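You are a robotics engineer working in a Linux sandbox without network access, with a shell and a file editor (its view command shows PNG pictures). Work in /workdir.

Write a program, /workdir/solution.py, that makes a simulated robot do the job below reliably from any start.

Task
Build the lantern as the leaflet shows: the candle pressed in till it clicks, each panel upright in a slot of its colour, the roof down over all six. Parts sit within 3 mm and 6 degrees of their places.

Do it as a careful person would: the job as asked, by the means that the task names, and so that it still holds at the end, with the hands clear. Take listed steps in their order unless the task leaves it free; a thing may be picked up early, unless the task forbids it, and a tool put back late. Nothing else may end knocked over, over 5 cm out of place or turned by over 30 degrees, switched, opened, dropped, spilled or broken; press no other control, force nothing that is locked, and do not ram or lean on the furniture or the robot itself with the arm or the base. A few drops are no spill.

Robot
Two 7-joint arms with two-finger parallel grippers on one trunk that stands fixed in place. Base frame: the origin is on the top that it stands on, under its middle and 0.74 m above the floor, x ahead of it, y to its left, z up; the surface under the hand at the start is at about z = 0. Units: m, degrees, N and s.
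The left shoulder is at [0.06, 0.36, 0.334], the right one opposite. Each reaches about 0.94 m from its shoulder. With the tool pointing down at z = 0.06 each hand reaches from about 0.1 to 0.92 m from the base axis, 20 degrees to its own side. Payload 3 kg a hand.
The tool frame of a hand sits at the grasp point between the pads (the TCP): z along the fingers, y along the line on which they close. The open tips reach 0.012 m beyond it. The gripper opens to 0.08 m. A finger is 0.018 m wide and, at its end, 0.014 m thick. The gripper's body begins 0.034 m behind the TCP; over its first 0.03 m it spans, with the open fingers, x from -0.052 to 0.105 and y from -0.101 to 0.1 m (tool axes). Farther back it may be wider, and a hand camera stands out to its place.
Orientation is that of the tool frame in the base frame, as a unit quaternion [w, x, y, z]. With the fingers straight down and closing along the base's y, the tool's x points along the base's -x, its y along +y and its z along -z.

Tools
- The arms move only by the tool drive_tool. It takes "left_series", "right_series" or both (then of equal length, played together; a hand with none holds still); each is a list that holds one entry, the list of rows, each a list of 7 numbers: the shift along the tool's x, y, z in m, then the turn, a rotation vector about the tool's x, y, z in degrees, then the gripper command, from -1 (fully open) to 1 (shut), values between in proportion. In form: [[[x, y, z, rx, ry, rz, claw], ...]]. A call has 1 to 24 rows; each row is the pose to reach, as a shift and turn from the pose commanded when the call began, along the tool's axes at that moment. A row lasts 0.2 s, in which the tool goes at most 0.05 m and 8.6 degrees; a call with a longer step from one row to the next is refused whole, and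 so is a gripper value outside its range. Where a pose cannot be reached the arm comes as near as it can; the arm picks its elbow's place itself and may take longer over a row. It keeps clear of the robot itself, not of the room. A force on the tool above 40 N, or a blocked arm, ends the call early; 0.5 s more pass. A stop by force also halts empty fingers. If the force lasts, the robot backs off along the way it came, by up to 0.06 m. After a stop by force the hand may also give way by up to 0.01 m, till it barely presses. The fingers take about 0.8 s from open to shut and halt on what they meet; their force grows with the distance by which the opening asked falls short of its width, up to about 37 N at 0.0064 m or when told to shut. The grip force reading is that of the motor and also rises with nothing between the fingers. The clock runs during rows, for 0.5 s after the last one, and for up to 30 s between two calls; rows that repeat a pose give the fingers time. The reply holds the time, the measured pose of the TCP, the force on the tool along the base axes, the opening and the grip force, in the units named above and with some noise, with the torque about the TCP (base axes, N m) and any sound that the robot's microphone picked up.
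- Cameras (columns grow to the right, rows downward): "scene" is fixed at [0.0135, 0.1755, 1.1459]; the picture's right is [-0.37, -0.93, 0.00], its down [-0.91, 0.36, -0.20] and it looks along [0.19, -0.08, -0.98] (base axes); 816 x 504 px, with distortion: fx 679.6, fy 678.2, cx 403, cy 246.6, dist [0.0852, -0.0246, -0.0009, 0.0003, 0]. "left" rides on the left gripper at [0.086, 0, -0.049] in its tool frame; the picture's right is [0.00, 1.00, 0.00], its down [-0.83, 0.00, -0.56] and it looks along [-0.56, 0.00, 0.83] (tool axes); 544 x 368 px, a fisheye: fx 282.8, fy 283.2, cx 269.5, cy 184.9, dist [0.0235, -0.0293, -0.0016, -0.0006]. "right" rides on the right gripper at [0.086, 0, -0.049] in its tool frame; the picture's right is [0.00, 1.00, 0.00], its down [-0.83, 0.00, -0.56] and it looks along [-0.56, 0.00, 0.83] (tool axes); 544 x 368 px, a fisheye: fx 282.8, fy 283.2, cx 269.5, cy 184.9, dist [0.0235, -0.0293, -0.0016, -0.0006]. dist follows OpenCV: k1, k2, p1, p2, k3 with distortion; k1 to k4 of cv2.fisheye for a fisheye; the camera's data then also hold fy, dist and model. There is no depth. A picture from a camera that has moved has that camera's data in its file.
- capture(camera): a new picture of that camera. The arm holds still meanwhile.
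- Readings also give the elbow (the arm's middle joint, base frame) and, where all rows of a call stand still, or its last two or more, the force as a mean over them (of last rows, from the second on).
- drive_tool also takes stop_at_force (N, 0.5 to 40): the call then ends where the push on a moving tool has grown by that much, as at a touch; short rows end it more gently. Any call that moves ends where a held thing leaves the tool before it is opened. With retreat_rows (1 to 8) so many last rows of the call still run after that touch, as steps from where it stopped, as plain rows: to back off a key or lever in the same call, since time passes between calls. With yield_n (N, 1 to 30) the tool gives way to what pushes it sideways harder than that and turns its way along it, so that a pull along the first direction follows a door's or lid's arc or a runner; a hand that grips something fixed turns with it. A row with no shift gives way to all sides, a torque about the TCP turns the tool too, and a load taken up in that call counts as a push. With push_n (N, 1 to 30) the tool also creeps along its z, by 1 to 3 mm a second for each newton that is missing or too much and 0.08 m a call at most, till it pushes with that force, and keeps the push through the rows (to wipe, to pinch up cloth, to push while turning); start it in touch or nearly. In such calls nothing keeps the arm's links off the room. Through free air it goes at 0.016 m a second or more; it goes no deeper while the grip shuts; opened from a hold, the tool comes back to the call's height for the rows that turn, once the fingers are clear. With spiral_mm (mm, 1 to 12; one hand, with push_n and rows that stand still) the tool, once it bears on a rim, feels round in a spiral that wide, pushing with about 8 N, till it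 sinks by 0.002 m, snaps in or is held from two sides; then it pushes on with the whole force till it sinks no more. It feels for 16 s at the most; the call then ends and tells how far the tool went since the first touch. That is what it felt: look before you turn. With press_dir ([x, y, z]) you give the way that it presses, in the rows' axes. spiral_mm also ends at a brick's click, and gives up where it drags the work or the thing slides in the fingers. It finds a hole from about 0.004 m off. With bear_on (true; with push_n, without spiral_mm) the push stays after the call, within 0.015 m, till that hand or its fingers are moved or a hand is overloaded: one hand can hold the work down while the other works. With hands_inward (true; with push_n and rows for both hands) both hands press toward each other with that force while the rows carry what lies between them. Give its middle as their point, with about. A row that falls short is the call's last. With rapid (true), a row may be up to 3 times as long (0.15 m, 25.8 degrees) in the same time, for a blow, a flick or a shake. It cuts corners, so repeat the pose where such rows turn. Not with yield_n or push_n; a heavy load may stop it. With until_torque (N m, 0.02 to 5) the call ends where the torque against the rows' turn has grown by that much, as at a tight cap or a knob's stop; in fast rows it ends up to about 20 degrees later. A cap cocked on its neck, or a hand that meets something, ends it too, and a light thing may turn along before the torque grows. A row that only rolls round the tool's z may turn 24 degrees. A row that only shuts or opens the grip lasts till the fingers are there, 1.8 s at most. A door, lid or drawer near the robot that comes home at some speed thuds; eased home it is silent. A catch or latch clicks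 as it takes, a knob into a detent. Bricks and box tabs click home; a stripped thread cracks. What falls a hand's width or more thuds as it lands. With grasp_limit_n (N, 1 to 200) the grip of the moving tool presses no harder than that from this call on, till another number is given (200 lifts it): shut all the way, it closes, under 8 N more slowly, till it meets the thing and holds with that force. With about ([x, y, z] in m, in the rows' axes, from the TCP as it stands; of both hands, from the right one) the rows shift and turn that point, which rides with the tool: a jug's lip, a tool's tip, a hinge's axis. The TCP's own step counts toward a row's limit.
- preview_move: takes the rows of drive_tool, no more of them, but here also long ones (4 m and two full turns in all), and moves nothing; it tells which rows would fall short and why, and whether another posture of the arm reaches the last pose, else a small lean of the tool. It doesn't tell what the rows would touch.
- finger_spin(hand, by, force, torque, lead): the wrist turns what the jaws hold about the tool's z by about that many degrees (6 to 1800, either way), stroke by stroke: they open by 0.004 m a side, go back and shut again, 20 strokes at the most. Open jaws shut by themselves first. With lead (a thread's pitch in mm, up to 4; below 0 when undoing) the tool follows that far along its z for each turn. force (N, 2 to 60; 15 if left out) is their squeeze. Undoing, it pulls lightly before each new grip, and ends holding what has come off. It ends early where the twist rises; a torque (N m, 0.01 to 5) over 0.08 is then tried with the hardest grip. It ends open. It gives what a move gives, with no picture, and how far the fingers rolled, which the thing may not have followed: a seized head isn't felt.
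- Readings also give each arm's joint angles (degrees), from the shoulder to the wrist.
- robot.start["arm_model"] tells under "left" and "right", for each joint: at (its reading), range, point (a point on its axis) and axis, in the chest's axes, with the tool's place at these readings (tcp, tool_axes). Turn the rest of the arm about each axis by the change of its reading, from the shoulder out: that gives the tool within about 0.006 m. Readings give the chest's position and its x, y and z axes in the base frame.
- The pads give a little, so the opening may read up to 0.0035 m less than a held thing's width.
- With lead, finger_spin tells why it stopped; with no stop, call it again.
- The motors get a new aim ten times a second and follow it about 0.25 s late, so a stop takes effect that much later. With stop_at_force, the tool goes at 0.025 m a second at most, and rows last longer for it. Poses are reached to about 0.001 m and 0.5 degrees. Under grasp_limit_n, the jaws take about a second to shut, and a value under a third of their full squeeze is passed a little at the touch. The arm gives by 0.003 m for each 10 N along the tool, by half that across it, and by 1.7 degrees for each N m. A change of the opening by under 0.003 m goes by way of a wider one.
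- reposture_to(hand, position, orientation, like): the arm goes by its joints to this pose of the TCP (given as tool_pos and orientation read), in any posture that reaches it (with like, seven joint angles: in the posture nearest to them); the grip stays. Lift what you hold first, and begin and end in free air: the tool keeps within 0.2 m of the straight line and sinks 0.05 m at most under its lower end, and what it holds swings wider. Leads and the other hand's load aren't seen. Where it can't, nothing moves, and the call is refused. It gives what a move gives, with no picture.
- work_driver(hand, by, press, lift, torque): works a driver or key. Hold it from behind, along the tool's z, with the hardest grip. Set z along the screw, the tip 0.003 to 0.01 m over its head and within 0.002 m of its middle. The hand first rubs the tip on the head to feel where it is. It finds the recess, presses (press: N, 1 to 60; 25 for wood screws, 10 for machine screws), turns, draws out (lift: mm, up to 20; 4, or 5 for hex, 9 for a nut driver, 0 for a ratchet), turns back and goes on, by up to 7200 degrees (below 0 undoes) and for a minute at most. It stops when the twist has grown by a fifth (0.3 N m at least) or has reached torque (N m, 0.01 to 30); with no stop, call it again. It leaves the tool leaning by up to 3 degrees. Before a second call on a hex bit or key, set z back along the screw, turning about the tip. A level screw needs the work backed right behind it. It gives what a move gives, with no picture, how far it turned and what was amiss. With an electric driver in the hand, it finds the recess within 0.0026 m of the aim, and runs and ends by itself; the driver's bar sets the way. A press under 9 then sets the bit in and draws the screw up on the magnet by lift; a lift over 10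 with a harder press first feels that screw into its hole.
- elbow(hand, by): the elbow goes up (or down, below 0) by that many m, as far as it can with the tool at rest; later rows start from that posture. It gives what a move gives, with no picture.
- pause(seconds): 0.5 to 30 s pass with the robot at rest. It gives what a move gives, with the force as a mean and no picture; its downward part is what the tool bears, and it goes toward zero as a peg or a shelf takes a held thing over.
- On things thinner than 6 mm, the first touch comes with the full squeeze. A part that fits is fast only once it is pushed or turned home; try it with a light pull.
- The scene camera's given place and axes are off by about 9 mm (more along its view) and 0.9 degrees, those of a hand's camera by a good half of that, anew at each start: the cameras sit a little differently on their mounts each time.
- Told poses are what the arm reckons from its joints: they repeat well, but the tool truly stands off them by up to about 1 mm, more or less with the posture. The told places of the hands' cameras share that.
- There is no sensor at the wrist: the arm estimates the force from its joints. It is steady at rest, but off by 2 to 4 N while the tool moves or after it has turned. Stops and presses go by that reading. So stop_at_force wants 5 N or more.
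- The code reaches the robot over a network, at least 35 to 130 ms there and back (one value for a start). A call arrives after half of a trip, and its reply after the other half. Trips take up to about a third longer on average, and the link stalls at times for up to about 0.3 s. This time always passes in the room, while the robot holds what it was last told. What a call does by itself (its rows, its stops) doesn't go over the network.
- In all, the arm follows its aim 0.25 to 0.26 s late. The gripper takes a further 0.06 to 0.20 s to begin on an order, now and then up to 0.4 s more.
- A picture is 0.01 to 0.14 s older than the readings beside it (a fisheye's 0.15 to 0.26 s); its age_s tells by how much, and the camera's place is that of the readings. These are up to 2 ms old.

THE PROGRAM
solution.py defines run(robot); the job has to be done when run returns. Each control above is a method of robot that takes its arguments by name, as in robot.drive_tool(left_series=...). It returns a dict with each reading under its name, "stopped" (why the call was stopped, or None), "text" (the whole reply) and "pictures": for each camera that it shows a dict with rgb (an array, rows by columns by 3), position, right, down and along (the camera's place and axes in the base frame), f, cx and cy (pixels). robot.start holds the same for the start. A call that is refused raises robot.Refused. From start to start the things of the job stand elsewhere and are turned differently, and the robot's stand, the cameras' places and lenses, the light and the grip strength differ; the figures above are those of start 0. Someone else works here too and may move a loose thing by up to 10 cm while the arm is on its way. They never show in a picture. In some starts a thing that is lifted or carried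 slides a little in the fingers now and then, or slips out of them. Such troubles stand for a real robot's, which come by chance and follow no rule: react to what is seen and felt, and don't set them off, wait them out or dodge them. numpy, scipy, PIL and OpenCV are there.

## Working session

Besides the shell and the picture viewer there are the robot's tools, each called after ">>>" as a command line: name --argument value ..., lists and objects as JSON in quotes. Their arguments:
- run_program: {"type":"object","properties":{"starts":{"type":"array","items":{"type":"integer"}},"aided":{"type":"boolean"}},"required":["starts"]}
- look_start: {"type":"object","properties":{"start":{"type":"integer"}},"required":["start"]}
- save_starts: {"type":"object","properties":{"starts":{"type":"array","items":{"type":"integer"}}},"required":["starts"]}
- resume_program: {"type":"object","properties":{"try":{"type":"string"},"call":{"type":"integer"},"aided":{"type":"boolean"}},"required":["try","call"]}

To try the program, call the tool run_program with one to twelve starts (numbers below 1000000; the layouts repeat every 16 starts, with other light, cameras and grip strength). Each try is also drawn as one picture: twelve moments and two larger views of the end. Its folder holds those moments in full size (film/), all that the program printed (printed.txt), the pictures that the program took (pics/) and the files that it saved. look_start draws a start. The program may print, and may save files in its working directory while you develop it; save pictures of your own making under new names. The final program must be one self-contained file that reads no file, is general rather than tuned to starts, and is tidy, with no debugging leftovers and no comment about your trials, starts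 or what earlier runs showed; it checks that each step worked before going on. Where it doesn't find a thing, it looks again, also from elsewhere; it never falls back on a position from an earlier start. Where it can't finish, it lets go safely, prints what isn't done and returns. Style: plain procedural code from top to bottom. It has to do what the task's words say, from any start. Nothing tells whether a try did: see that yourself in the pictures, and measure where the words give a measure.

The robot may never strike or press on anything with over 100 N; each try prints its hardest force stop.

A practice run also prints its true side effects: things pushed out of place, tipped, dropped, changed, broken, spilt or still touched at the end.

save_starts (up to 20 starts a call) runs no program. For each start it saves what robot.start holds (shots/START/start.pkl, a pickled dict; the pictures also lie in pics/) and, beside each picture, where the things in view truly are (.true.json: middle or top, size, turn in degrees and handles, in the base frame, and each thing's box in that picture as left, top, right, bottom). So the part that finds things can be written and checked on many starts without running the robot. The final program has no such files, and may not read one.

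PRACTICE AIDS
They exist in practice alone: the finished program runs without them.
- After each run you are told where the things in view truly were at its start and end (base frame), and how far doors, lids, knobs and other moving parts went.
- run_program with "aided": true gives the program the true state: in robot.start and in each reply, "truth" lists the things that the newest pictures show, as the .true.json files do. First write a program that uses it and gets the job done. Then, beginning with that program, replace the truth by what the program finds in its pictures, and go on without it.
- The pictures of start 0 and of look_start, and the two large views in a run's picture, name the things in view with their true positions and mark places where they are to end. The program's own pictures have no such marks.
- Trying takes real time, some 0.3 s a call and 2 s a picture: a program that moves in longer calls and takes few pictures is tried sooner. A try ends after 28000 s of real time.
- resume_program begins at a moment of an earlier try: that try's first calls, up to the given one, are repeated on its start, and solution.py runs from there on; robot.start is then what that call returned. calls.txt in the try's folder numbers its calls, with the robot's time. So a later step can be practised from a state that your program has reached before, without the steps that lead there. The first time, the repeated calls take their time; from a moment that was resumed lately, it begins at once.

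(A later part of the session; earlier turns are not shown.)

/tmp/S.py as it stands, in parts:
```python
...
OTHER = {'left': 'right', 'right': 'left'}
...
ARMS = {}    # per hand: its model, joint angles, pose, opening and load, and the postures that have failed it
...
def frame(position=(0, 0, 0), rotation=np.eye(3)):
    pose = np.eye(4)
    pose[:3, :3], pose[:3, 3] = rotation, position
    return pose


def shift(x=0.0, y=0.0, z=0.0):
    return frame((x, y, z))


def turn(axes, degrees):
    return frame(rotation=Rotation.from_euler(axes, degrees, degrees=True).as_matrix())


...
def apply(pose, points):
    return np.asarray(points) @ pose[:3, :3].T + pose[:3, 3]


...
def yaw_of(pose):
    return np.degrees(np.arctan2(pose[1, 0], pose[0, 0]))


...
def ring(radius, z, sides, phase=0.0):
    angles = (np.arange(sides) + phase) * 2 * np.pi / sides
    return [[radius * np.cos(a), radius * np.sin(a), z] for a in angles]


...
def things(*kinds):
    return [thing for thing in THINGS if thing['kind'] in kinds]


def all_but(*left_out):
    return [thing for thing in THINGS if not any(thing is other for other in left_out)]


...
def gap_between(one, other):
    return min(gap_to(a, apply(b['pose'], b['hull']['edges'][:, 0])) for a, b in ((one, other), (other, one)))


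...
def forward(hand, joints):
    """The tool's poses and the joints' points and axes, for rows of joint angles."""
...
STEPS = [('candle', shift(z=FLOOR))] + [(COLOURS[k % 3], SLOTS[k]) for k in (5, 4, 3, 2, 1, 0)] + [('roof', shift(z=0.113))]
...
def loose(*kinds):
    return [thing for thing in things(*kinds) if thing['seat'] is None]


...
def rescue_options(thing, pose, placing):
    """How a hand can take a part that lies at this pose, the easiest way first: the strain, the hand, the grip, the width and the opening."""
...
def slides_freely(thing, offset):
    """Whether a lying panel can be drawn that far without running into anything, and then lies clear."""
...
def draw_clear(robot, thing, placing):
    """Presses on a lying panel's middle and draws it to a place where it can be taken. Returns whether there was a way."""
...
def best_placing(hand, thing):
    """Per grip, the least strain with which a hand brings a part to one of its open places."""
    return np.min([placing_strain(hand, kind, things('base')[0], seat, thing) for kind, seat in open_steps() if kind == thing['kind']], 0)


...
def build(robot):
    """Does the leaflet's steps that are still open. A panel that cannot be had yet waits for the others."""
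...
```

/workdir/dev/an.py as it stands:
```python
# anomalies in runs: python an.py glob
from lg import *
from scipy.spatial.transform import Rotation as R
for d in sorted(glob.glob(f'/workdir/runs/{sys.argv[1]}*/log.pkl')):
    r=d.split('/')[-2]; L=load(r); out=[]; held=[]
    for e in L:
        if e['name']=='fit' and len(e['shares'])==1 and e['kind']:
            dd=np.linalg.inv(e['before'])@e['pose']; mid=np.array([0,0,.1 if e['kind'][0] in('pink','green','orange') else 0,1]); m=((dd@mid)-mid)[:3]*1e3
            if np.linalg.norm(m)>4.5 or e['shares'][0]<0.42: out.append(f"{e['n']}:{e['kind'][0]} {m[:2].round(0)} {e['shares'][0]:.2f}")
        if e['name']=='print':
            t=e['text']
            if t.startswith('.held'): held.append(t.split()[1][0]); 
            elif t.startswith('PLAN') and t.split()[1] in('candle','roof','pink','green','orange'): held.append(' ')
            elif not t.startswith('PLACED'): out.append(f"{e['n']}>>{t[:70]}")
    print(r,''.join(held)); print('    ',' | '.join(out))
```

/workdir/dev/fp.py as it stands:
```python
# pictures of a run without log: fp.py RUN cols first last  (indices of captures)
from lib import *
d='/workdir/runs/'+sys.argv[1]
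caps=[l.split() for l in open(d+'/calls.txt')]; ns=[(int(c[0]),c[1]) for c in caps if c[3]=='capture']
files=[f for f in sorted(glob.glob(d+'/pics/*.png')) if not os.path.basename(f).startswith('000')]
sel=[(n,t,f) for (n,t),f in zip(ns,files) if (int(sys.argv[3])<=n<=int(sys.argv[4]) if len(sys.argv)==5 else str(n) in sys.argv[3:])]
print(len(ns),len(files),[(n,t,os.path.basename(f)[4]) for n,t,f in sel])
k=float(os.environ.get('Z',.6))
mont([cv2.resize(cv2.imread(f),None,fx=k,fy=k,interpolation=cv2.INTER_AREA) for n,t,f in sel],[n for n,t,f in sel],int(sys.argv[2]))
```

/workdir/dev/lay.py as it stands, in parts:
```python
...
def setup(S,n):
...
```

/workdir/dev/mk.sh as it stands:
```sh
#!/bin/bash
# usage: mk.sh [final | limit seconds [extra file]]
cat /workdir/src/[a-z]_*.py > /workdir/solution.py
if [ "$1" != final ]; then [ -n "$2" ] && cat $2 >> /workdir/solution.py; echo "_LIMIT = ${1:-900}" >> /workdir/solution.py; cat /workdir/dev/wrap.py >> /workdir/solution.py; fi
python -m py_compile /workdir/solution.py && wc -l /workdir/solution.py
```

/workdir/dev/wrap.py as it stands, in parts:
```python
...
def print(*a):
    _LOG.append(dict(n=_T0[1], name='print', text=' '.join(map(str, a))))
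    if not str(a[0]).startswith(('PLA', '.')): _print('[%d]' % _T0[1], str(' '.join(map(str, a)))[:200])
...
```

```bash
cd /workdir; cat src/b_see.py
```

```text
# ---------------------------------------------------------------- seeing

# Hue, half width of the hue band, least and most saturation.
PAINT = {'pink': (328, 22, 0.38, 1.05), 'green': (135, 35, 0.33, 1.05), 'orange': (26, 11, 0.66, 1.05),
         'yellow': (43, 9, 0.42, 1.05), 'red': (0, 12, 0.5, 1.05), 'wood': (33, 12, 0.22, 0.62)}
# How far a fit may move a part along three axes, and about them in radians.
ON_TABLE = np.array([0.05, 0.05, 1e-5, 1e-5, 1e-5, 1.0])


def balanced(rgb):
    """The picture with its colour cast and exposure taken out, so that the table is a middle grey."""
    image = cv2.GaussianBlur(np.asarray(rgb, np.float32), (0, 0), 0.6)
    pixels = image[::4, ::4].reshape(-1, 3)
    pixels = pixels[(pixels.min(1) > 45) & (pixels.max(1) < 235)]
    gain = np.ones(3, np.float32)
    for spread in (0.3, 0.15, 0.1):
        tinted = pixels * gain
        grey = tinted[np.ptp(tinted, axis=1) < spread * tinted.max(1)]
        if len(grey) > 100:
            gain *= 128 / np.percentile(grey.mean(1), 40) / np.median(grey / grey.mean(1, keepdims=True), axis=0)
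            pixels = pixels[np.ptp(tinted, axis=1) < 0.5 * tinted.max(1)]
    return image * gain


def make_view(hand, picture, tool, opening):
    axes = Rotation.from_matrix(np.array([picture[k] for k in ('right', 'down', 'along')]).T).as_matrix()
    fingers = [(FINGER, tool @ turn('z', side) @ shift(y=opening / 2)) for side in (0, 180)]
    return dict(picture, hand=hand, told=frame(picture['position'], axes), image=balanced(picture['rgb']), fingers=fingers)


def eye(view):
    return view['told'] @ nudge(MOUNT[view['hand']])


def lens(view, points):
    """The pixels of points that are given in the fisheye camera's own axes."""
    k, off_axis = view['dist'], np.hypot(points[..., 0], points[..., 1]) + 1e-9
    theta = np.arctan2(off_axis, points[..., 2])
    square = np.minimum(theta, 1.2) ** 2
    scale = theta * (1 + square * (k[0] + square * (k[1] + square * (k[2] + square * k[3])))) / off_axis
    return points[..., :2] * scale[..., None] * [view['f'], view['fy']] + [view['cx'], view['cy']]


def project(view, points):
    return lens(view, apply(inverse(eye(view)), points))


def sample(image, pixels):
    pixels = np.ascontiguousarray(pixels, np.float32)
    return cv2.remap(image, pixels[..., 0], pixels[..., 1], cv2.INTER_LINEAR)


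def in_picture(view, pixels):
    size = np.array(view['image'].shape[1::-1])
    inside = ((pixels > 3) & (pixels < size - 4)).all(-1)
    return inside & (np.linalg.norm(pixels - [view['cx'], view['cy']], axis=-1) < 1.02 * view['f'])


def ramp(x):
    return np.clip(0.5 + x, 0, 1)


def likeness(rgb, colour):
    """How much, from 0 to 1, each pixel looks like a colour."""
    hsv = cv2.cvtColor(np.asarray(rgb, np.float32).reshape(1, -1, 3), cv2.COLOR_RGB2HSV).reshape(rgb.shape)
    hue, saturation, value = hsv[..., 0], hsv[..., 1], hsv[..., 2]
    if colour == 'white':
        return ramp((0.3 - saturation) / 0.1) * ramp((value - 70) / 20)
    if colour == 'bright':
        return ramp((0.3 - saturation) / 0.1) * ramp((value - 165) / 30)
    middle, width, least, most = PAINT[colour]
    off = np.abs((hue - middle + 180) % 360 - 180)
    return ramp((width - off) / 6) * ramp((saturation - least) / 0.1) * ramp((most - saturation) / 0.1) * ramp((value - 35) / 20)


def hidden(points, origin, bodies):
    """Which points lie behind one of the bodies (shape, pose) as seen from the origin."""
    behind = np.zeros(len(points), bool)
    for shape, pose in bodies:
        local, source = apply(inverse(pose), points), apply(inverse(pose), origin)
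        for part in shape:
            normals, offsets = part['planes'][:, :3], part['planes'][:, 3] + 0.0003
            a, b = local @ normals.T + offsets, source @ normals.T + offsets
            crossing = a / np.where(a == b, 1e-12, a - b)
            enter = np.where(a > 0, np.where(b > 0, 2, crossing), 0).max(1)
            behind |= enter < np.where((a <= 0) & (b > 0), crossing, 1).min(1)
    return behind


def outline(view, shape, pose, others):
    """The visible points on the outlines of a shape's coloured bodies, their pixels, outward normals there and colours."""
    to_camera = inverse(eye(view)) @ pose
    painted = [part for part in shape if part['colour']]
    points, along, left, right = np.vstack([part['edges'] for part in painted]).transpose(1, 0, 2)
    colours = np.concatenate([[part['colour']] * len(part['edges']) for part in painted])
    rays = inverse(to_camera)[:3, 3] - points
    pixels, ahead, aside = (lens(view, apply(to_camera, points + 1e-4 * step)) for step in (0, along, left + right))
    normals = (ahead - pixels)[:, ::-1] * [1, -1]
    normals *= (np.sign(((aside - pixels) * normals).sum(1)) / (np.linalg.norm(normals, axis=1) + 1e-12))[:, None]
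    seen = (((rays * left).sum(1) > 0) != ((rays * right).sum(1) > 0)) & in_picture(view, pixels)
    seen[seen] = ~hidden(apply(pose, points[seen]), eye(view)[:3, 3], [(shape, pose), *others, *view['fingers']])
    return points[seen], pixels[seen], normals[seen], colours[seen]


def find_edges(view, pixels, normals, colours, reach):
    """How many pixels along each normal the picture shows an edge of that colour, and whether it shows one."""
    steps = np.arange(-reach - 2, reach + 2.01, 0.5)
    lines = pixels[:, None] + steps[None, :, None] * normals[:, None]
    rgb = sum(sample(view['image'], lines + k * normals[:, None, ::-1] * [1, -1]) for k in (-1, 0, 1)) / 3
    like = np.zeros(rgb.shape[:2])
    for colour in set(colours):
        like[colours == colour] = likeness(rgb[colours == colour], colour)
    darker_outside = rgb[:, :-8].sum(2) > rgb[:, 8:].sum(2)
    match = like[:, :-8] * np.where((colours == 'white')[:, None], 0.6 + 0.4 * darker_outside, 1.1 - like[:, 8:])
    steps, slope = steps[4:-4], np.linalg.norm(rgb[:, 5:-3] - rgb[:, 3:-5], axis=2)
    peak = np.pad((slope[:, 1:-1] >= slope[:, :-2]) & (slope[:, 1:-1] > slope[:, 2:]), ((0, 0), (1, 1)))
    best = (peak * match * np.minimum(slope, 25) * np.exp(-(steps / reach) ** 2)).argmax(1).clip(1, len(steps) - 2)
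    rows = np.arange(len(best))
    before, top, after = (slope[rows, best + k] for k in (-1, 0, 1))
    found = peak[rows, best] & (match[rows, best] > 0.3) & (top > 6)
    return steps[best] + 0.25 * (before - after) / np.minimum(before - 2 * top + after, -1e-6), found


def fit(views, shape, pose, others=(), freedom=ON_TABLE, pivot=None, reaches=(8, 5, 3, 2, 2), calibrate=None):
    """Moves a shape till its outline lies on the pictures' edges; with calibrate, that hand's camera moves too.

    It moves along the pivot's axes, else its own. Returns its pose and, per view, the share of the outline that met an edge."""
    pivot = pose if pivot is None else pivot
    moved = lambda state: pivot @ nudge(state[:6]) @ inverse(pivot) @ pose
    spread = np.r_[freedom, [0.005] * 3 + [0.01] * 3] if calibrate else freedom
    state = np.r_[np.zeros(6), MOUNT[calibrate]] if calibrate else np.zeros(6)
    others = [(thing['shape'], thing['pose']) for thing in others]

    def misfits(state, matches):
        mounts = {**MOUNT, calibrate: state[6:]}
        return [((lens(view, apply(inverse(view['told'] @ nudge(mounts[view['hand']])) @ moved(state), points)) - pixels)
                 * normals).sum(1) for view, (points, pixels, normals) in zip(views, matches)]

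    for reach in reaches:
        matches, totals = [], []
        for view in views:
            points, pixels, normals, colours = outline(view, shape, moved(state), others)
            offsets, found = find_edges(view, pixels, normals, colours, reach) if len(points) else np.zeros((2, 0), bool)
            matches.append((points[found], (pixels + offsets[:, None] * normals)[found], normals[found]))
            totals.append(max(len(points), 15))
        error = np.concatenate(misfits(state, matches))
        slopes = np.stack([(np.concatenate(misfits(state + 1e-5 * e, matches)) - error) / 1e-5 for e in np.eye(len(state))], 1)
        step = np.zeros(len(state))
        for scale in np.geomspace(reach, max(0.5, reach / 5), 5):
            weighted = slopes.T / (1 + ((error + slopes @ step) / scale) ** 2) ** 2
            step = -np.linalg.solve(weighted @ slopes + np.diag(spread ** -2.0), weighted @ error + state / spread ** 2)
        state = state + step
        if calibrate:
            MOUNT[calibrate] = state[6:]
    return moved(state), np.array([(np.abs(e) < 1.2).sum() for e in misfits(state, matches)]) / totals


# ---------------------------------------------------------------- searching the table

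CELL = 0.002
TABLE = (0.0, 0.72, -0.74, 0.64)


def marks(points, colour, weight):
    return [(*point, colour, weight / len(points)) for point in points]


def grid(xs, ys, zs):
    return [[x, y, z] for x in xs for y in ys for z in zs]


# Points of each part that show a colour, or with a weight below 0 must not show it; then the turns to try.
MARKS = {
    'base': (sum((marks(apply(turn('z', 30 + 60 * k), grid([0.06], (-0.022, 0, 0.022), [0.023])), COLOURS[k % 3], 1 / 6) for k in range(6)), []),
             range(0, 180, 6)),
    'roof': (marks(ring(0.035, 0.028, 6) + ring(0.07, 0.014, 6), 'yellow', 0.75) + marks([[0, 0, 0.058]], 'red', 0.25)
             + marks(ring(0.079, 0.014, 6, 0.5), 'yellow', -0.6), range(0, 60, 6)),
    'candle': (marks(ring(0.013, 0.019, 8), 'bright', 0.75) + marks([[0, 0, 0.028]], 'yellow', 0.25)
               + marks(ring(0.036, 0.008, 10), 'bright', -1), [0]),
    'holder': (marks(grid(np.linspace(-0.115, 0.115, 8), (-0.02, 0.02), [0.008]), 'wood', 1)
               + marks(grid(np.linspace(-0.11, 0.11, 5), (-0.045, 0.045), [0.008]) + grid((-0.14, 0.14), (-0.015, 0.015), [0.008]), 'wood', -1),
               range(0, 180, 3)),
    'leaflet': (marks([[0.506 * z, y, z] for z in (0.008, 0.058, 0.114) for y in np.linspace(-0.204, 0.204, 9)], 'bright', 1)
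                + marks(grid([-0.014], np.linspace(-0.2, 0.2, 9), [0.008]) + grid([0.005], (-0.225, 0.225), [0.008]) * 3, 'bright', -1),
                range(-30, 31, 2)),
    **{colour: (marks(grid((-0.02, -0.007, 0.007, 0.02), [0], [0.114]) + grid((-0.024, 0.024), [0], (0.04, 0.058, 0.08, 0.1)), colour, 1)
                + marks(grid((-0.038, 0.038), [0], (0.08, 0.114)) + grid((-0.015, 0.015), [0], [0.135]), colour, -0.6), range(0, 180, 9))
       for colour in COLOURS}}


def from_above(views, colour, z, area):
    """A map of the area at one height: how much each cell has the colour, as a mean over the views that show it."""
    x, y = np.meshgrid(np.arange(*area[:2], CELL), np.arange(*area[2:], CELL), indexing='ij')
    total, count = np.zeros((2, *x.shape), np.float32)
    for view in views:
        key = (z, area, *MOUNT[view['hand']])
        if key not in view:
            pixels = project(view, np.stack([x, y, np.full_like(x, z)], -1))
            view[key] = pixels.astype(np.float32), in_picture(view, pixels) & ~on_fingers(view, pixels)
        pixels, shown = view[key]
        total += shown * cv2.dilate(sample(likeness(view['image'], colour), pixels), np.ones((3, 3), np.uint8))
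        count += shown
    return total / np.maximum(count, 1)


def on_fingers(view, pixels):
    mask = np.zeros(view['image'].shape[:2], np.uint8)
    for shape, pose in view['fingers']:
        for part in shape:
            cv2.fillConvexPoly(mask, cv2.convexHull(project(view, apply(pose, part['corners'])).astype(np.int32)), 1)
    return sample(mask, pixels) > 0


def search(views, kind):
    """The poses on the table at which the views show most of a part's marks, best first, each with its score."""
    points, yaws = MARKS[kind]
    border = round(0.26 / CELL)
    maps = {key: np.pad(from_above(views, *key, TABLE), border) for key in {(colour, z) for _, _, z, colour, _ in points}}
    rows, columns = np.array(next(iter(maps.values())).shape) - 2 * border
    scores = np.zeros((len(yaws), rows, columns), np.float32)
    for score, yaw in zip(scores, yaws):
        cells = np.round(apply(turn('z', yaw), [point[:3] for point in points]) / CELL).astype(int) + border
        for (i, j, _), (_, _, z, colour, weight) in zip(cells, points):
            score += weight * maps[colour, z][i:i + rows, j:j + columns]
        score[:] = cv2.GaussianBlur(score, (0, 0), 1)
    scores[:, :round((0.25 if kind == 'leaflet' else 0.03) / CELL)] = -1  # the robot's own feet are white as well
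    found = []
    for _ in range(8):
        k, i, j = np.unravel_index(scores.argmax(), scores.shape)
        found.append((shift(TABLE[0] + i * CELL, TABLE[2] + j * CELL) @ turn('z', yaws[k]), scores[k, i, j]))
        scores[:, max(i - 20, 0):i + 21, max(j - 20, 0):j + 21] = -1
    return found


# Marks that tell a panel's pose however it lies: its frame, its lamp and the shoulders of its arch, but not its window nor what is around.
PRINTED = {colour: marks(grid((-0.024, 0.024), [0], np.linspace(0.006, 0.109, 6)) + grid((-0.011, 0.011), [0], (0.007, 0.094, 0.108))
                         + [[0, 0, 0.028]], colour, 1)
           + marks(grid((-0.014, 0.014), [0], (0.021, 0.045, 0.075)) + [[0, 0, 0.086]], colour, -0.6)
           + marks(grid((-0.034, 0.034), [0], (0.015, 0.058, 0.1)) + grid((-0.015, 0.015), [0], (-0.007, 0.122)), colour, -0.6)
           for colour in COLOURS}
WORK_AREA = (0.03, 0.56, -0.62, 0.56)


def without_known(view, colour):
    """A view in which the leaflet, and what is known to have the colour, are blacked out."""
    image = view['image'].copy()
    for thing in THINGS:
        for part in thing['shape']:
            if part['colour'] == colour or thing['kind'] == 'leaflet':
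                border = cv2.convexHull(project(view, apply(thing['pose'], part['edges'][:, 0])).astype(np.int32))
                cv2.polylines(cv2.fillConvexPoly(image, border, 0), [border], True, 0, 3)
    return dict(view, image=image)


def search_near(views, kind, point):
    """The pose near a point, turned any way, at which the views show most of a part's marks, and its score."""
    points, middle = PRINTED.get(kind) or MARKS[kind][0], middle_of(kind)
    places, colours, weights = (np.array([mark[k] for mark in points]) for k in (slice(3), 3, 4))
    likes = [(view, colours == colour, likeness(view['image'], colour)) for view in views for colour in set(colours)]
    random = np.random.default_rng(0)
    turns, centres = Rotation.random(20000, random), random.normal(point, 0.02, (20000, 3))
    for scale in np.geomspace(1, 0.12, 12):
        rotations = turns.as_matrix()
        centres[:, 2] = np.maximum(centres[:, 2], (rotations[:, 2] @ (middle - corners_of(SHAPES[kind])).T).max(1))
        world = (places - middle) @ rotations.transpose(0, 2, 1) + centres[:, None]
        lenient = np.where(weights < 0, 1 - 0.8 * scale, 1) * weights
        scores = sum(sample(cv2.GaussianBlur(like, (0, 0), 0.5 + 2 * scale), project(view, world[:, which])) @ lenient[which]
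                     for view, which, like in likes)
        parents = np.tile(np.argsort(-scores)[:300], 10)
        pose = frame(centres[parents[0]], rotations[parents[0]]) @ frame(-middle)
        flips = Rotation.from_rotvec(np.outer(random.random(3000) < 0.15, [np.pi, 0, 0]))
        turns = Rotation.from_rotvec(random.normal(0, 0.25 * scale, (3000, 3))) * turns[parents] * flips
        centres = random.normal(centres[parents], 0.008 * scale)
    return pose, scores.max() / len(views)


def search_fallen(views, kind):
    """The best pose for a part, and its score, around the places that show most of its colour with nothing known to account for it."""
    colour, heights = MARKS[kind][0][0][3], (0.008, 0.028, 0.058, 0.1, 0.135)
    views = [without_known(view, colour) for view in views]
    maps = np.array([cv2.GaussianBlur(from_above(views, colour, z, WORK_AREA), (0, 0), 10) for z in heights])
    found = []
    for _ in range(3):
        k, i, j = np.unravel_index(maps.argmax(), maps.shape)
        found.append(search_near(views, kind, [WORK_AREA[0] + i * CELL, WORK_AREA[2] + j * CELL, heights[k]]))
        maps[:, max(i - 35, 0):i + 36, max(j - 35, 0):j + 36] = 0
    return max(found, key=lambda option: option[1])
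```

```bash
cd /workdir/dev; cat > p1.py <<'EOF'
from mock import *
S=build()
setup(S,5)
for h in S.HANDS: S.ARMS[h]['pose']=S.forward(h,S.ARMS[h]['joints'])[0][0]
for t in S.THINGS: print(t['kind'],t['pose'][:3,3].round(3),round(S.yaw_of(t['pose'])))
base=S.things('base')[0]
# build all but one orange
used=[]
skip=None
for kind,seat in S.STEPS[:-1]:
    if kind=='orange' and skip is None: skip=seat; continue
    t=S.loose(kind)[0]; t['seat']=seat; t['pose']=base['pose']@seat
p=S.loose('orange')[0]; p['fallen']=True
placing={h:S.best_placing(h,p) for h in S.HANDS}
placing={h:np.minimum(placing[h],placing[S.OTHER[h]].min()+25) for h in S.HANDS}
print(placing)
for yaw in (98,-82):
    p['pose']=S.shift(.412,-.104,.00175)@S.turn('ZYZ',(yaw,90,90))@S.shift(z=-.0575)
    print([ (o['kind'],round(S.gap_between(p,o),3)) for o in S.all_but(p) if S.gap_between(p,o)<.06])
    print('options',[(round(o[0],1),o[1],o[3]) for o in S.rescue_options(p,p['pose'],placing)])
    for radius in (0.025, 0.05, 0.08, 0.11, 0.14, 0.18, 0.22):
        offs=[o for o in np.array(S.ring(radius,0,24)) if S.slides_freely(p,o)]
        print(radius,len(offs),[(o[:2].round(2),[(round(q[0],1),q[1],q[3]) for q in S.rescue_options(p,S.frame(o)@p['pose'],placing)[:1]]) for o in offs])
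EOF
python p1.py; Z=1 python fp.py 035_start133 3 228 262
```

```text
candle [ 0.083 -0.162  0.   ] 39
carton [0.59  0.335 0.   ] -84
green [0.14  0.137 0.006] -111
green [0.39  0.179 0.006] -105
base [ 0.295 -0.192  0.   ] -87
carton [ 0.58  -0.595  0.   ] -94
roof [ 0.29 -0.43  0.  ] -180
leaflet [ 0.46  -0.212  0.   ] 3
orange [0.171 0.217 0.006] -111
orange [0.347 0.012 0.006] -105
holder [0.368 0.095 0.   ] -105
pink [0.109 0.057 0.006] -111
pink [0.368 0.095 0.006] -105
holder [0.14  0.137 0.   ] -111
{'left': array([0.296, 0.296, 0.954, 0.954, 0.949, 0.949]), 'right': array([25.296, 25.296, 25.296, 25.296, 25.296, 25.296])}
[('green', np.float64(0.054)), ('base', np.float64(0.032)), ('leaflet', np.float64(0.01)), ('orange', np.float64(0.037)), ('holder', np.float64(0.019)), ('pink', np.float64(0.042))]
options []
0.025 12 [(array([0.  , 0.02]), []), (array([-0.01,  0.02]), []), (array([-0.02,  0.01]), []), (array([-0.02,  0.01]), []), (array([-0.02,  0.  ]), []), (array([-0.02, -0.01]), []), (array([-0.02, -0.01]), []), (array([-0.02, -0.02]), []), (array([-0.01, -0.02]), []), (array([-0.01, -0.02]), []), (array([-0.  , -0.02]), []), (array([ 0.01, -0.02]), [])]
0.05 3 [(array([0.  , 0.05]), []), (array([-0.01, -0.05]), []), (array([-0.  , -0.05]), [])]
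0.08 1 [(array([-0.  , -0.08]), [])]
0.11 1 [(array([-0.  , -0.11]), [])]
0.14 1 [(array([-0.  , -0.14]), [])]
0.18 1 [(array([-0.  , -0.18]), [])]
0.22 1 [(array([-0.  , -0.22]), [])]
[('green', np.float64(0.054)), ('base', np.float64(0.032)), ('leaflet', np.float64(0.01)), ('orange', np.float64(0.037)), ('holder', np.float64(0.019)), ('pink', np.float64(0.042))]
options []
0.025 12 [(array([0.  , 0.02]), []), (array([-0.01,  0.02]), []), (array([-0.02,  0.01]), []), (array([-0.02,  0.01]), []), (array([-0.02,  0.  ]), []), (array([-0.02, -0.01]), []), (array([-0.02, -0.01]), []), (array([-0.02, -0.02]), []), (array([-0.01, -0.02]), []), (array([-0.01, -0.02]), []), (array([-0.  , -0.02]), []), (array([ 0.01, -0.02]), [])]
0.05 3 [(array([0.  , 0.05]), []), (array([-0.01, -0.05]), []), (array([-0.  , -0.05]), [])]
0.08 1 [(array([-0.  , -0.08]), [])]
0.11 1 [(array([-0.  , -0.11]), [])]
0.14 1 [(array([-0.  , -0.14]), [])]
0.18 1 [(array([-0.  , -0.18]), [])]
0.22 1 [(array([-0.  , -0.22]), [])]
137 137 [(228, '395.0', 'r'), (231, '397.7', 'r'), (234, '412.7', 'r'), (237, '417.8', 'r'), (241, '423.4', 'r'), (250, '447.0', 'l'), (261, '467.3', 'l')]
```

View /workdir/view/a.png

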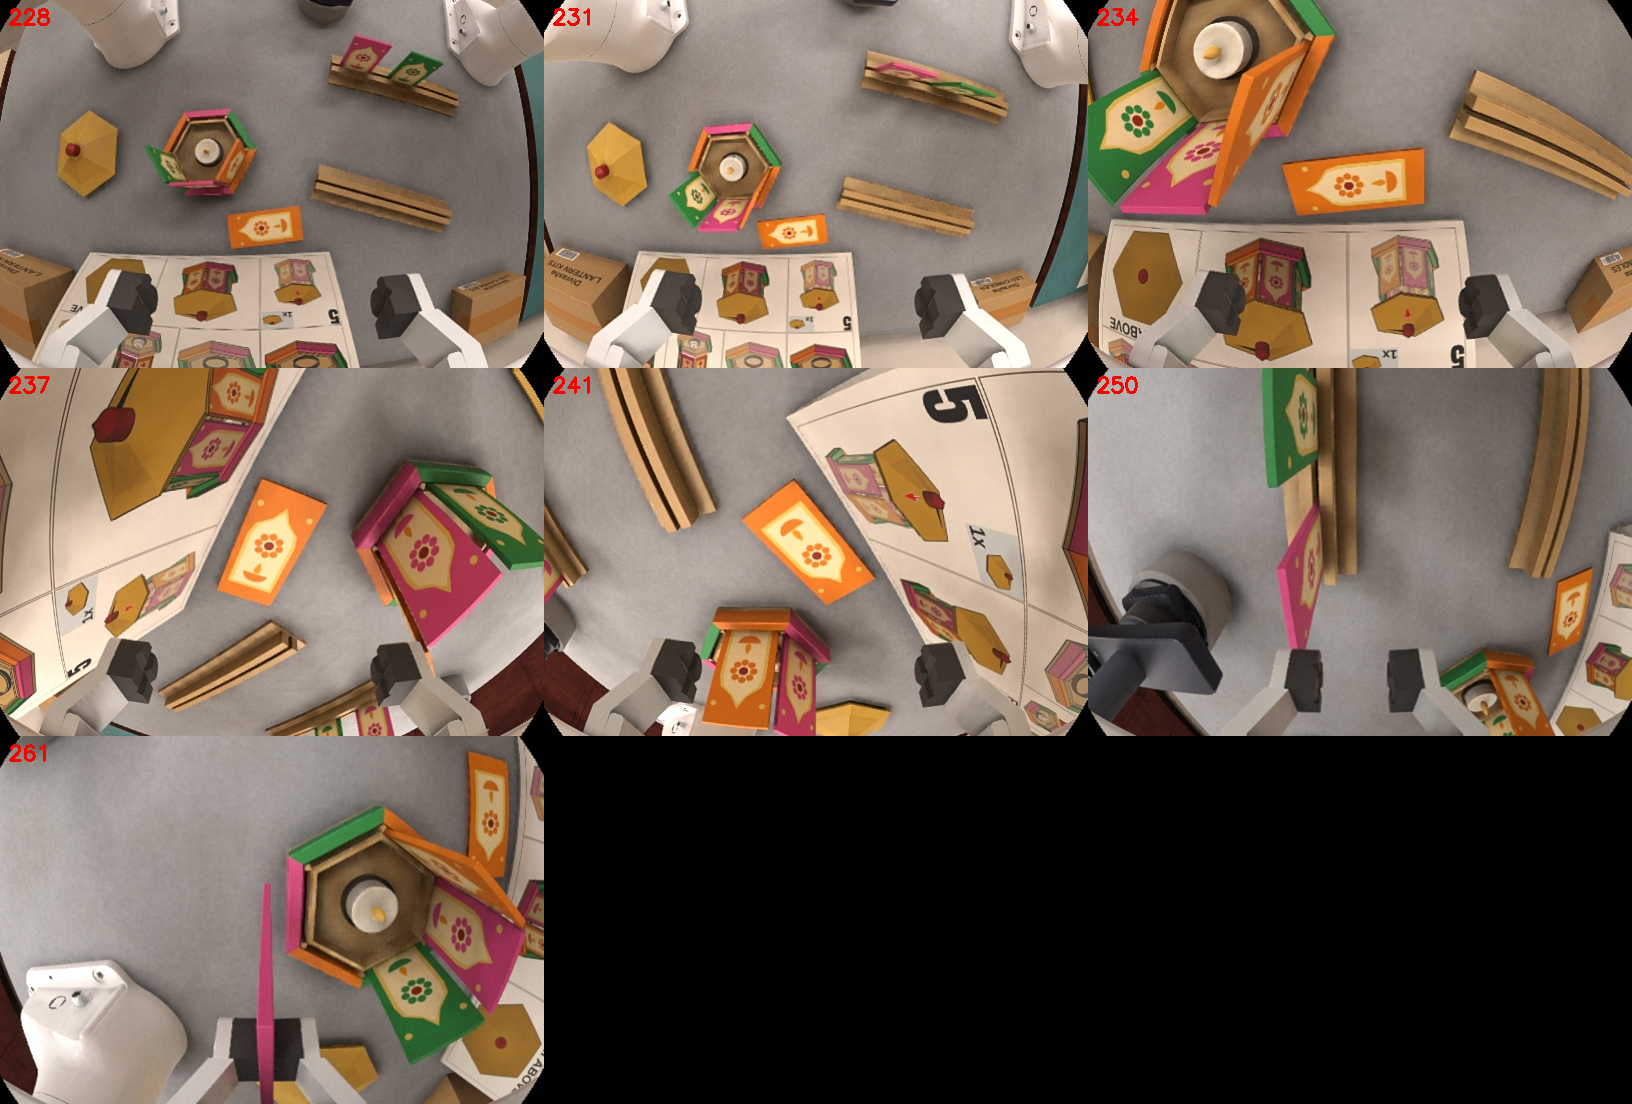

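```bash
cd /workdir/dev; cat > p2.py <<'EOF'
# random flat panels: how many can be picked / drawn
from mock import *
def scene(S,n,seed):
    rng=np.random.default_rng(seed*16+n); setup(S,n)
    for h in S.HANDS: S.ARMS[h]['pose']=S.forward(h,S.ARMS[h]['joints'])[0][0]
    base=S.things('base')[0]; k=rng.integers(1,7)
    for kind,seat in S.STEPS[:k]:
        c=S.loose(kind); t=c[rng.integers(len(c))]; t['seat']=seat; t['pose']=base['pose']@seat
    c=S.loose(S.STEPS[k][0]); p=c[rng.integers(len(c))]; p['fallen']=True
    a,b=p['pose'][:2,3],(base['pose']@S.STEPS[k][1])[:2,3]
    while True:
        x,y=a+rng.random()*(b-a)+rng.normal(0,.06,2)
        p['pose']=S.shift(x,y,.00175)@S.turn('ZYZ',(rng.uniform(0,360),90,90))@S.shift(z=-.0575)
        pts=S.apply(p['pose'],p['hull']['edges'][:,0])
        if all(S.gap_between(p,o)>.001 for o in S.all_but(p)) and all((pts@f['planes'][:,:3].T+f['planes'][:,3]).max(1).min()>0 for f in S.FIXTURES): break
    placing={h:S.best_placing(h,p) for h in S.HANDS}
    return p,{h:np.minimum(placing[h],placing[S.OTHER[h]].min()+25) for h in S.HANDS}
class Found(Exception): pass
def found(*a,**k): raise Found
if __name__=='__main__':
    S=build(); S.set_fingers=found; res={}
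    for seed in range(int(sys.argv[1]),int(sys.argv[2])):
        for n in range(16):
            p,placing=scene(S,n,seed); t=time.time()
            if S.rescue_options(p,p['pose'],placing): r='pick'
            else:
                try: S.draw_clear(None,p,placing); r='none'
                except Found: r='draw'
            res[n,seed]=r
            print(n,seed,r,S.apply(p['pose'],[0,0,.0575])[:2],round(time.time()-t),flush=True)
    print({r:list(res.values()).count(r) for r in ('pick','draw','none')})
EOF
export OMP_NUM_THREADS=1 OPENBLAS_NUM_THREADS=1; nohup python p2.py 0 8 > /tmp/p2_old.txt 2>&1 &
cd /workdir/dev; ./mk.sh 3000
```

```text
1682 /workdir/solution.py
```

>>> run_program --starts '[136,137,138,139,140,141]'

```text
start 136: the program ran to its end; ended at 517 s after 274 calls; force stops 0; side effects: none; picture: runs/036_start136/film.png
truly, at the start (base frame, m): lantern base middle [0.181, -0.156, 0.012], turned -98.0 degrees; pink panel middle [0.25, 0.039, 0.064], turned -80.0 degrees; orange panel middle [0.221, 0.209, 0.064], turned -80.0 degrees; green panel middle [0.348, 0.255, 0.064], turned -83.0 degrees; pink panel middle [0.358, 0.17, 0.064], turned -83.0 degrees; orange panel middle [0.368, 0.084, 0.064], turned -83.0 degrees; green panel middle [0.235, 0.124, 0.064], turned -80.0 degrees; lantern roof middle [0.242, -0.463, 0.034], turned 56.0 degrees; battery candle middle [0.355, -0.167, 0.02], turned -122.0 degrees; leaflet middle [0.537, -0.054, 0.133], turned -97.0 degrees; candle carton middle [0.59, 0.335, 0.035], turned -84.0 degrees; panel holder middle [0.358, 0.17, 0.012], turned -83.0 degrees; lantern kit carton middle [0.58, -0.595, 0.075], turned -94.0 degrees; panel holder middle [0.235,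 0.124, 0.012], turned -80.0 degrees
truly, at the end (base frame, m): lantern base middle [0.24, -0.12, 0.012], turned -98.0 degrees; pink panel middle [0.292, -0.127, 0.064], turned -98.0 degrees; orange panel middle [0.272, -0.079, 0.064], turned -38.0 degrees; green panel middle [0.22, -0.071, 0.064], turned -158.0 degrees; pink panel middle [0.188, -0.113, 0.064], turned -98.0 degrees; orange panel middle [0.207, -0.161, 0.064], turned -38.0 degrees; green panel middle [0.259, -0.169, 0.064], turned -158.0 degrees; lantern roof middle [0.239, -0.12, 0.147], turned 141.0 degrees; battery candle middle [0.24, -0.12, 0.026], turned -160.0 degrees; salt cup middle [0.23, 0.8, 0.018], turned -90.0 degrees; chili cup middle [0.32, 0.785, 0.018], turned -90.0 degrees; turmeric cup middle [0.3, 0.875, 0.018], turned -90.0 degrees; cardamom cup middle [0.21, 0.895, 0.018], turned -90.0 degrees; cumin cup middle [0.385, 0.915, 0.018], turned -90.0 degrees; mustard seed cup middle [0.3, 0.965, 0.018], turned -90.0 degrees; lantern kit carton middle [0.58, -0.595, 0.075], turned -94.0 degrees
calls 274 wall 450 began 17:54:35 built 8

start 137: the program ran to its end; ended at 551 s after 280 calls; force stops 0; side effects: none; picture: runs/036_start137/film.png
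truly, at the start (base frame, m): lantern base middle [0.175, -0.173, 0.012], turned 157.0 degrees; pink panel middle [0.177, 0.026, 0.064], turned -88.0 degrees; orange panel middle [0.171, 0.198, 0.064], turned -88.0 degrees; green panel middle [0.352, 0.261, 0.064], turned -72.0 degrees; pink panel middle [0.378, 0.179, 0.064], turned -72.0 degrees; orange panel middle [0.404, 0.097, 0.064], turned -72.0 degrees; green panel middle [0.174, 0.112, 0.064], turned -88.0 degrees; lantern roof middle [0.351, -0.458, 0.034], turned -77.0 degrees; battery candle middle [0.329, -0.05, 0.02], turned 10.0 degrees; leaflet middle [0.571, -0.136, 0.133], turned -87.0 degrees; lantern kit carton middle [0.63, -0.495, 0.075], turned -94.0 degrees; panel holder middle [0.378, 0.179, 0.012], turned -72.0 degrees; candle carton middle [0.64, 0.435, 0.035], turned -84.0 degrees
truly, at the end (base frame, m): lantern base middle [0.234, -0.137, 0.012], turned 157.0 degrees; pink panel middle [0.213, -0.185, 0.064], turned -23.0 degrees; orange panel middle [0.202, -0.095, 0.064], turned -143.0 degrees; green panel middle [0.182, -0.143, 0.064], turned -83.0 degrees; pink panel middle [0.254, -0.088, 0.064], turned -23.0 degrees; orange panel middle [0.266, -0.179, 0.064], turned -143.0 degrees; green panel middle [0.286, -0.131, 0.064], turned -83.0 degrees; lantern roof middle [0.233, -0.136, 0.147], turned -23.0 degrees; battery candle middle [0.234, -0.137, 0.026], turned 87.0 degrees; salt cup middle [0.28, 0.9, 0.018], turned -90.0 degrees; chili cup middle [0.37, 0.885, 0.018], turned -90.0 degrees; saffron box middle [0.2, -0.995, 0.01], turned -82.0 degrees; cardamom box middle [0.32, -1.015, 0.01], turned -96.0 degrees; cardamom cup middle [0.26, 0.995, 0.018], turned -90.0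 degrees; turmeric cup middle [0.35, 0.975, 0.018], turned -90.0 degrees; gift card carton middle [0.64, -0.845, 0.055], turned -86.0 degrees
calls 280 wall 473 began 17:54:36 built 8

start 138: the program ran to its end; ended at 508 s after 281 calls; force stops 0; side effects: none; picture: runs/036_start138/film.png
truly, at the start (base frame, m): lantern base middle [0.274, -0.122, 0.012], turned -128.0 degrees; pink panel middle [0.296, 0.201, 0.064], turned -73.0 degrees; orange panel middle [0.247, 0.366, 0.064], turned -73.0 degrees; green panel middle [0.383, 0.346, 0.064], turned -90.0 degrees; pink panel middle [0.383, 0.26, 0.064], turned -90.0 degrees; orange panel middle [0.383, 0.174, 0.064], turned -90.0 degrees; green panel middle [0.272, 0.284, 0.064], turned -73.0 degrees; lantern roof middle [0.221, -0.428, 0.034], turned 57.0 degrees; battery candle middle [0.416, -0.458, 0.02], turned -111.0 degrees; leaflet middle [0.546, 0.005, 0.133], turned -90.0 degrees; candle carton middle [0.64, 0.435, 0.035], turned -84.0 degrees; panel holder middle [0.383, 0.26, 0.012], turned -90.0 degrees; panel holder middle [0.272, 0.284, 0.012], turned -73.0 degrees; lantern kit carton middle [0.63, -0.495, 0.075], turned -94.0 degrees
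truly, at the end (base frame, m): lantern base middle [0.273, -0.122, 0.012], turned -128.0 degrees; pink panel middle [0.231, -0.09, 0.064], turned -128.0 degrees; green panel middle [0.266, -0.174, 0.064], turned 172.0 degrees; pink panel middle [0.314, -0.155, 0.064], turned -128.0 degrees; orange panel middle [0.224, -0.142, 0.064], turned -68.0 degrees; green panel middle [0.28, -0.071, 0.064], turned 172.0 degrees; lantern roof middle [0.272, -0.123, 0.147], turned 52.0 degrees; salt cup middle [0.28, 0.9, 0.018], turned -90.0 degrees; chili cup middle [0.37, 0.885, 0.018], turned -90.0 degrees; saffron box middle [0.2, -0.995, 0.01], turned -82.0 degrees; cardamom box middle [0.32, -1.015, 0.01], turned -96.0 degrees; cardamom cup middle [0.26, 0.995, 0.018], turned -90.0 degrees; turmeric cup middle [0.35, 0.975, 0.018], turned -90.0 degrees; gift card carton middle [0.64, -0.845, 0.055], turned -86.0 degrees; mustard seed cup middle [0.35, 1.065, 0.018], turned -90.0 degrees; cumin cup middle [0.435, 1.015, 0.018], turned -90.0 degrees
calls 281 wall 430 began 17:54:36 built 8

start 139: the program ran to its end; ended at 553 s after 297 calls; force stops 0; side effects: none; picture: runs/036_start139/film.png
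truly, at the start (base frame, m): lantern base middle [0.35, -0.149, 0.012], turned 59.0 degrees; pink panel middle [0.257, 0.079, 0.064], turned -107.0 degrees; orange panel middle [0.308, 0.243, 0.064], turned -107.0 degrees; green panel middle [0.4, 0.293, 0.064], turned -92.0 degrees; pink panel middle [0.396, 0.207, 0.064], turned -92.0 degrees; orange panel middle [0.393, 0.121, 0.064], turned -92.0 degrees; green panel middle [0.283, 0.161, 0.064], turned -107.0 degrees; lantern roof middle [0.245, -0.355, 0.034], turned -175.0 degrees; battery candle middle [0.127, -0.077, 0.02], turned -146.0 degrees; leaflet middle [0.578, -0.078, 0.133], turned -94.0 degrees; candle carton middle [0.64, 0.385, 0.035], turned -84.0 degrees; panel holder middle [0.396, 0.207, 0.012], turned -92.0 degrees; panel holder middle [0.283, 0.161, 0.012], turned -107.0 degrees
truly, at the end (base frame, m): lantern base middle [0.35, -0.15, 0.012], turned 60.0 degrees; pink panel middle [0.305, -0.123, 0.064], turned -120.0 degrees; orange panel middle [0.396, -0.125, 0.064], turned -60.0 degrees; green panel middle [0.35, -0.203, 0.064], turned 0.0 degrees; pink panel middle [0.395, -0.177, 0.064], turned -120.0 degrees; orange panel middle [0.304, -0.175, 0.064], turned -60.0 degrees; green panel middle [0.35, -0.098, 0.064], turned 180.0 degrees; lantern roof middle [0.351, -0.151, 0.147], turned -60.0 degrees; salt cup middle [0.28, 0.85, 0.018], turned -90.0 degrees; chili cup middle [0.37, 0.835, 0.018], turned -90.0 degrees; cardamom cup middle [0.26, 0.945, 0.018], turned -90.0 degrees; turmeric cup middle [0.35, 0.925, 0.018], turned -90.0 degrees; saffron box middle [0.2, -1.045, 0.01], turned -82.0 degrees; cardamom box middle [0.32, -1.065, 0.01], turned -96.0 degrees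; mustard seed cup middle [0.35, 1.015, 0.018], turned -90.0 degrees; cumin cup middle [0.435, 0.965, 0.018], turned -90.0 degrees
[238] the left hand did not get through
calls 297 wall 439 began 17:54:47 built 8

start 140: the program ran to its end; ended at 474 s after 258 calls; force stops 0; side effects: none; picture: runs/036_start140/film.png
truly, at the start (base frame, m): lantern base middle [0.279, -0.161, 0.012], turned 168.0 degrees; pink panel middle [0.21, -0.018, 0.064], turned -70.0 degrees; orange panel middle [0.153, 0.144, 0.064], turned -70.0 degrees; green panel middle [0.402, 0.206, 0.064], turned -99.0 degrees; pink panel middle [0.388, 0.121, 0.064], turned -99.0 degrees; orange panel middle [0.374, 0.036, 0.064], turned -99.0 degrees; green panel middle [0.182, 0.063, 0.064], turned -70.0 degrees; lantern roof middle [0.254, -0.474, 0.034], turned 166.0 degrees; battery candle middle [0.376, -0.333, 0.02], turned -84.0 degrees; leaflet middle [0.598, -0.211, 0.133], turned -87.0 degrees; panel holder middle [0.388, 0.121, 0.012], turned -99.0 degrees; candle carton middle [0.64, 0.335, 0.035], turned -84.0 degrees; lantern kit carton middle [0.63, -0.595, 0.075], turned -94.0 degrees
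truly, at the end (base frame, m): lantern base middle [0.28, -0.161, 0.012], turned 167.0 degrees; pink panel middle [0.292, -0.11, 0.064], turned -12.0 degrees; orange panel middle [0.318, -0.197, 0.064], turned -133.0 degrees; green panel middle [0.33, -0.145, 0.064], turned -73.0 degrees; pink panel middle [0.269, -0.213, 0.064], turned 167.0 degrees; orange panel middle [0.242, -0.126, 0.064], turned -132.0 degrees; green panel middle [0.23, -0.178, 0.064], turned -73.0 degrees; lantern roof middle [0.28, -0.161, 0.147], turned -133.0 degrees; salt cup middle [0.28, 0.8, 0.018], turned -90.0 degrees; cardamom cup middle [0.26, 0.895, 0.018], turned -90.0 degrees; chili cup middle [0.37, 0.785, 0.018], turned -90.0 degrees; turmeric cup middle [0.35, 0.875, 0.018], turned -90.0 degrees; mustard seed cup middle [0.35, 0.965, 0.018], turned -90.0 degrees; cumin cup middle [0.435, 0.915, 0.018], turned -90.0 degrees; cardamom box middle [0.32, -1.115, 0.01], turned -96.0 degrees; lantern kit carton middle [0.63, -0.595, 0.075], turned -94.0 degrees
calls 258 wall 402 began 17:54:36 built 8

start 141: the program ran to its end; ended at 656 s after 349 calls; force stops 0; side effects: none; picture: runs/036_start141/film.png
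truly, at the start (base frame, m): lantern base middle [0.349, -0.195, 0.012], turned 97.0 degrees; pink panel middle [0.272, 0.057, 0.064], turned -89.0 degrees; orange panel middle [0.27, 0.229, 0.064], turned -89.0 degrees; green panel middle [0.39, 0.157, 0.064], turned -77.0 degrees; pink panel middle [0.409, 0.073, 0.064], turned -77.0 degrees; orange panel middle [0.428, -0.011, 0.064], turned -77.0 degrees; green panel middle [0.271, 0.143, 0.064], turned -89.0 degrees; lantern roof middle [0.217, -0.394, 0.034], turned -93.0 degrees; battery candle middle [0.172, -0.025, 0.02], turned 55.0 degrees; leaflet middle [0.604, -0.217, 0.133], turned -91.0 degrees; candle carton middle [0.64, 0.335, 0.035], turned -84.0 degrees; panel holder middle [0.409, 0.073, 0.012], turned -77.0 degrees; lantern kit carton middle [0.63, -0.595, 0.075], turned -94.0 degrees; panel holder middle [0.271, 0.143, 0.012], turned -89.0 degrees
truly, at the end (base frame, m): lantern base middle [0.348, -0.194, 0.012], turned 97.0 degrees; orange panel middle [0.369, -0.147, 0.064], turned 157.0 degrees; green panel middle [0.317, -0.152, 0.064], turned 37.0 degrees; pink panel middle [0.296, -0.2, 0.064], turned -83.0 degrees; orange panel middle [0.327, -0.243, 0.064], turned -23.0 degrees; green panel middle [0.38, -0.237, 0.064], turned -143.0 degrees; lantern roof middle [0.347, -0.196, 0.147], turned -144.0 degrees; salt cup middle [0.28, 0.8, 0.018], turned -90.0 degrees; chili cup middle [0.37, 0.785, 0.018], turned -90.0 degrees; turmeric cup middle [0.35, 0.875, 0.018], turned -90.0 degrees; mustard seed cup middle [0.35, 0.965, 0.018], turned -90.0 degrees; cumin cup middle [0.435, 0.915, 0.018], turned -90.0 degrees; saffron box middle [0.2, -1.095, 0.01], turned -82.0 degrees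; cardamom box middle [0.32, -1.115, 0.01], turned -96.0 degrees
[209] the green panel slipped out of the fingers
calls 349 wall 489 began 17:54:49 built 8
```

```bash
cd /workdir/dev; tail -1 /tmp/p2_old.txt; grep -c . /tmp/p2_old.txt; grep none /tmp/p2_old.txt; python lg.py 036_start139 228 242; python an.py 036 | tail -30
```

```text
{'pick': 60, 'draw': 52, 'none': 16}
129
5 0 none [ 0.354 -0.108] 3
7 0 none [ 0.169 -0.148] 6
15 0 none [ 0.298 -0.107] 4
0 1 none [0.451 0.097] 1
8 1 none [ 0.14  -0.026] 10
14 1 none [0.16  0.053] 9
15 1 none [ 0.13  -0.244] 33
9 2 none [ 0.119 -0.095] 9
1 3 none [0.23  0.047] 1
6 4 none [0.458 0.054] 2
9 4 none [ 0.115 -0.091] 3
0 5 none [0.315 0.14 ] 2
1 5 none [0.18  0.248] 3
4 5 none [0.126 0.166] 5
9 5 none [ 0.053 -0.18 ] 6
2 6 none [0.188 0.244] 6
{'pick': 60, 'draw': 52, 'none': 16}
228 repos r [0.4993, -0.4454, 0.2697] F [-1.5, 0.6, -0.4] op 0.0166 t 420.1  
229 repos r [0.2296, -0.7772, 0.2921] F [-1.4, 0.5, 0.4] op 0.0166 t 422.1  
230 repos l [0.4869, 0.6157, 0.413] F [1.6, 0.6, -3.1] op 0.0465 t 425.4  
231 repos l [0.4798, 0.3969, 0.6415] F [-1.0, 0.6, -0.1] op 0.0465 t 427.4  
232 repos l [0.505, -0.0635, 0.5269] F [0.2, -0.6, -0.1] op 0.0465 t 429.5  
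233 repos l [0.2447, -0.3544, 0.1997] F [0.2, -1.0, -2.8] op 0.0465 t 431.8  
234 drive l [0.2455, -0.3542, 0.0994] F [-0.3, -0.2, 1.8] op 0.0465 t 436.6  
235 pause r [0.2301, -0.7766, 0.2922] F [-0.7, 0.9, 0.4] op 0.0166 t 437.7  
236 capture left
236    fit ['roof'] [ 208.6 -267.6   -0. ] -51.0 d [-28.3  89.6   0. ] [ -0.    0.  -56.3] [0.44]
237 drive l [0.2107, -0.2735, 0.0853] F [1.4, 1.6, -1.4] op 0.0465 t 442.3  left hand out of reach, approached as far as the arm can: row 9 (row 9: the arm would meet the robot's body; short by 0.007 m and 4.0 degrees)
238 drive l [0.2107, -0.2735, 0.0851] F [0.2, 0.0, -0.2] op 0.0465 t 443.1  left hand out of reach, approached as far as the arm can: row 1 (row 1: the arm would meet the robot's body; short by 0.006 m and 4.0 degrees)
238    >> the left hand did not get through
239 drive l [0.2102, -0.2748, 0.3011] F [-2.3, 0.0, -1.5] op 0.0465 t 445.1  
240 drive l [0.2103, -0.2749, 0.3011] F [-2.0, -0.9, -1.5] op 0.08 t 446.3  
241 repos l [0.4774, 0.1579, 0.4271] F [-4.4, 0.8, 0.6] op 0.08 t 448.9  
242 repos l [0.3608, 0.5398, 0.36] F [-1.6, 1.3, 0.4] op 0.08 t 451.7  
036_start136  c o p g o p g r
     71>>PLAN drag base [0.061 0.035]
036_start137  c o p g o p g r
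     71>>PLAN drag base [0.061 0.035]
036_start138  c o p g o p g r
     73>>PLAN drag holder [0.014 0.004] | 167:green [-1.  0.] 0.34 | 266:roof [-2.  0.] 0.69
036_start139  c o p g o p g  r
     99:orange [-0. -0.] 0.62 | 236:roof [-28.  90.] 0.44 | 238>>the left hand did not get through
036_start140  c o p g o p g r
     
036_start141  c o p g o p gg r
     143:green [-2. -1.] 0.67 | 209>>the green panel slipped out of the fingers | 259>>PLAN examine green [0.454 0.054 0.005] | 273>>PLAN pick green right [-0.    -0.01   0.015] 0.054 | 331:roof [ 5. -1.] 0.46
```

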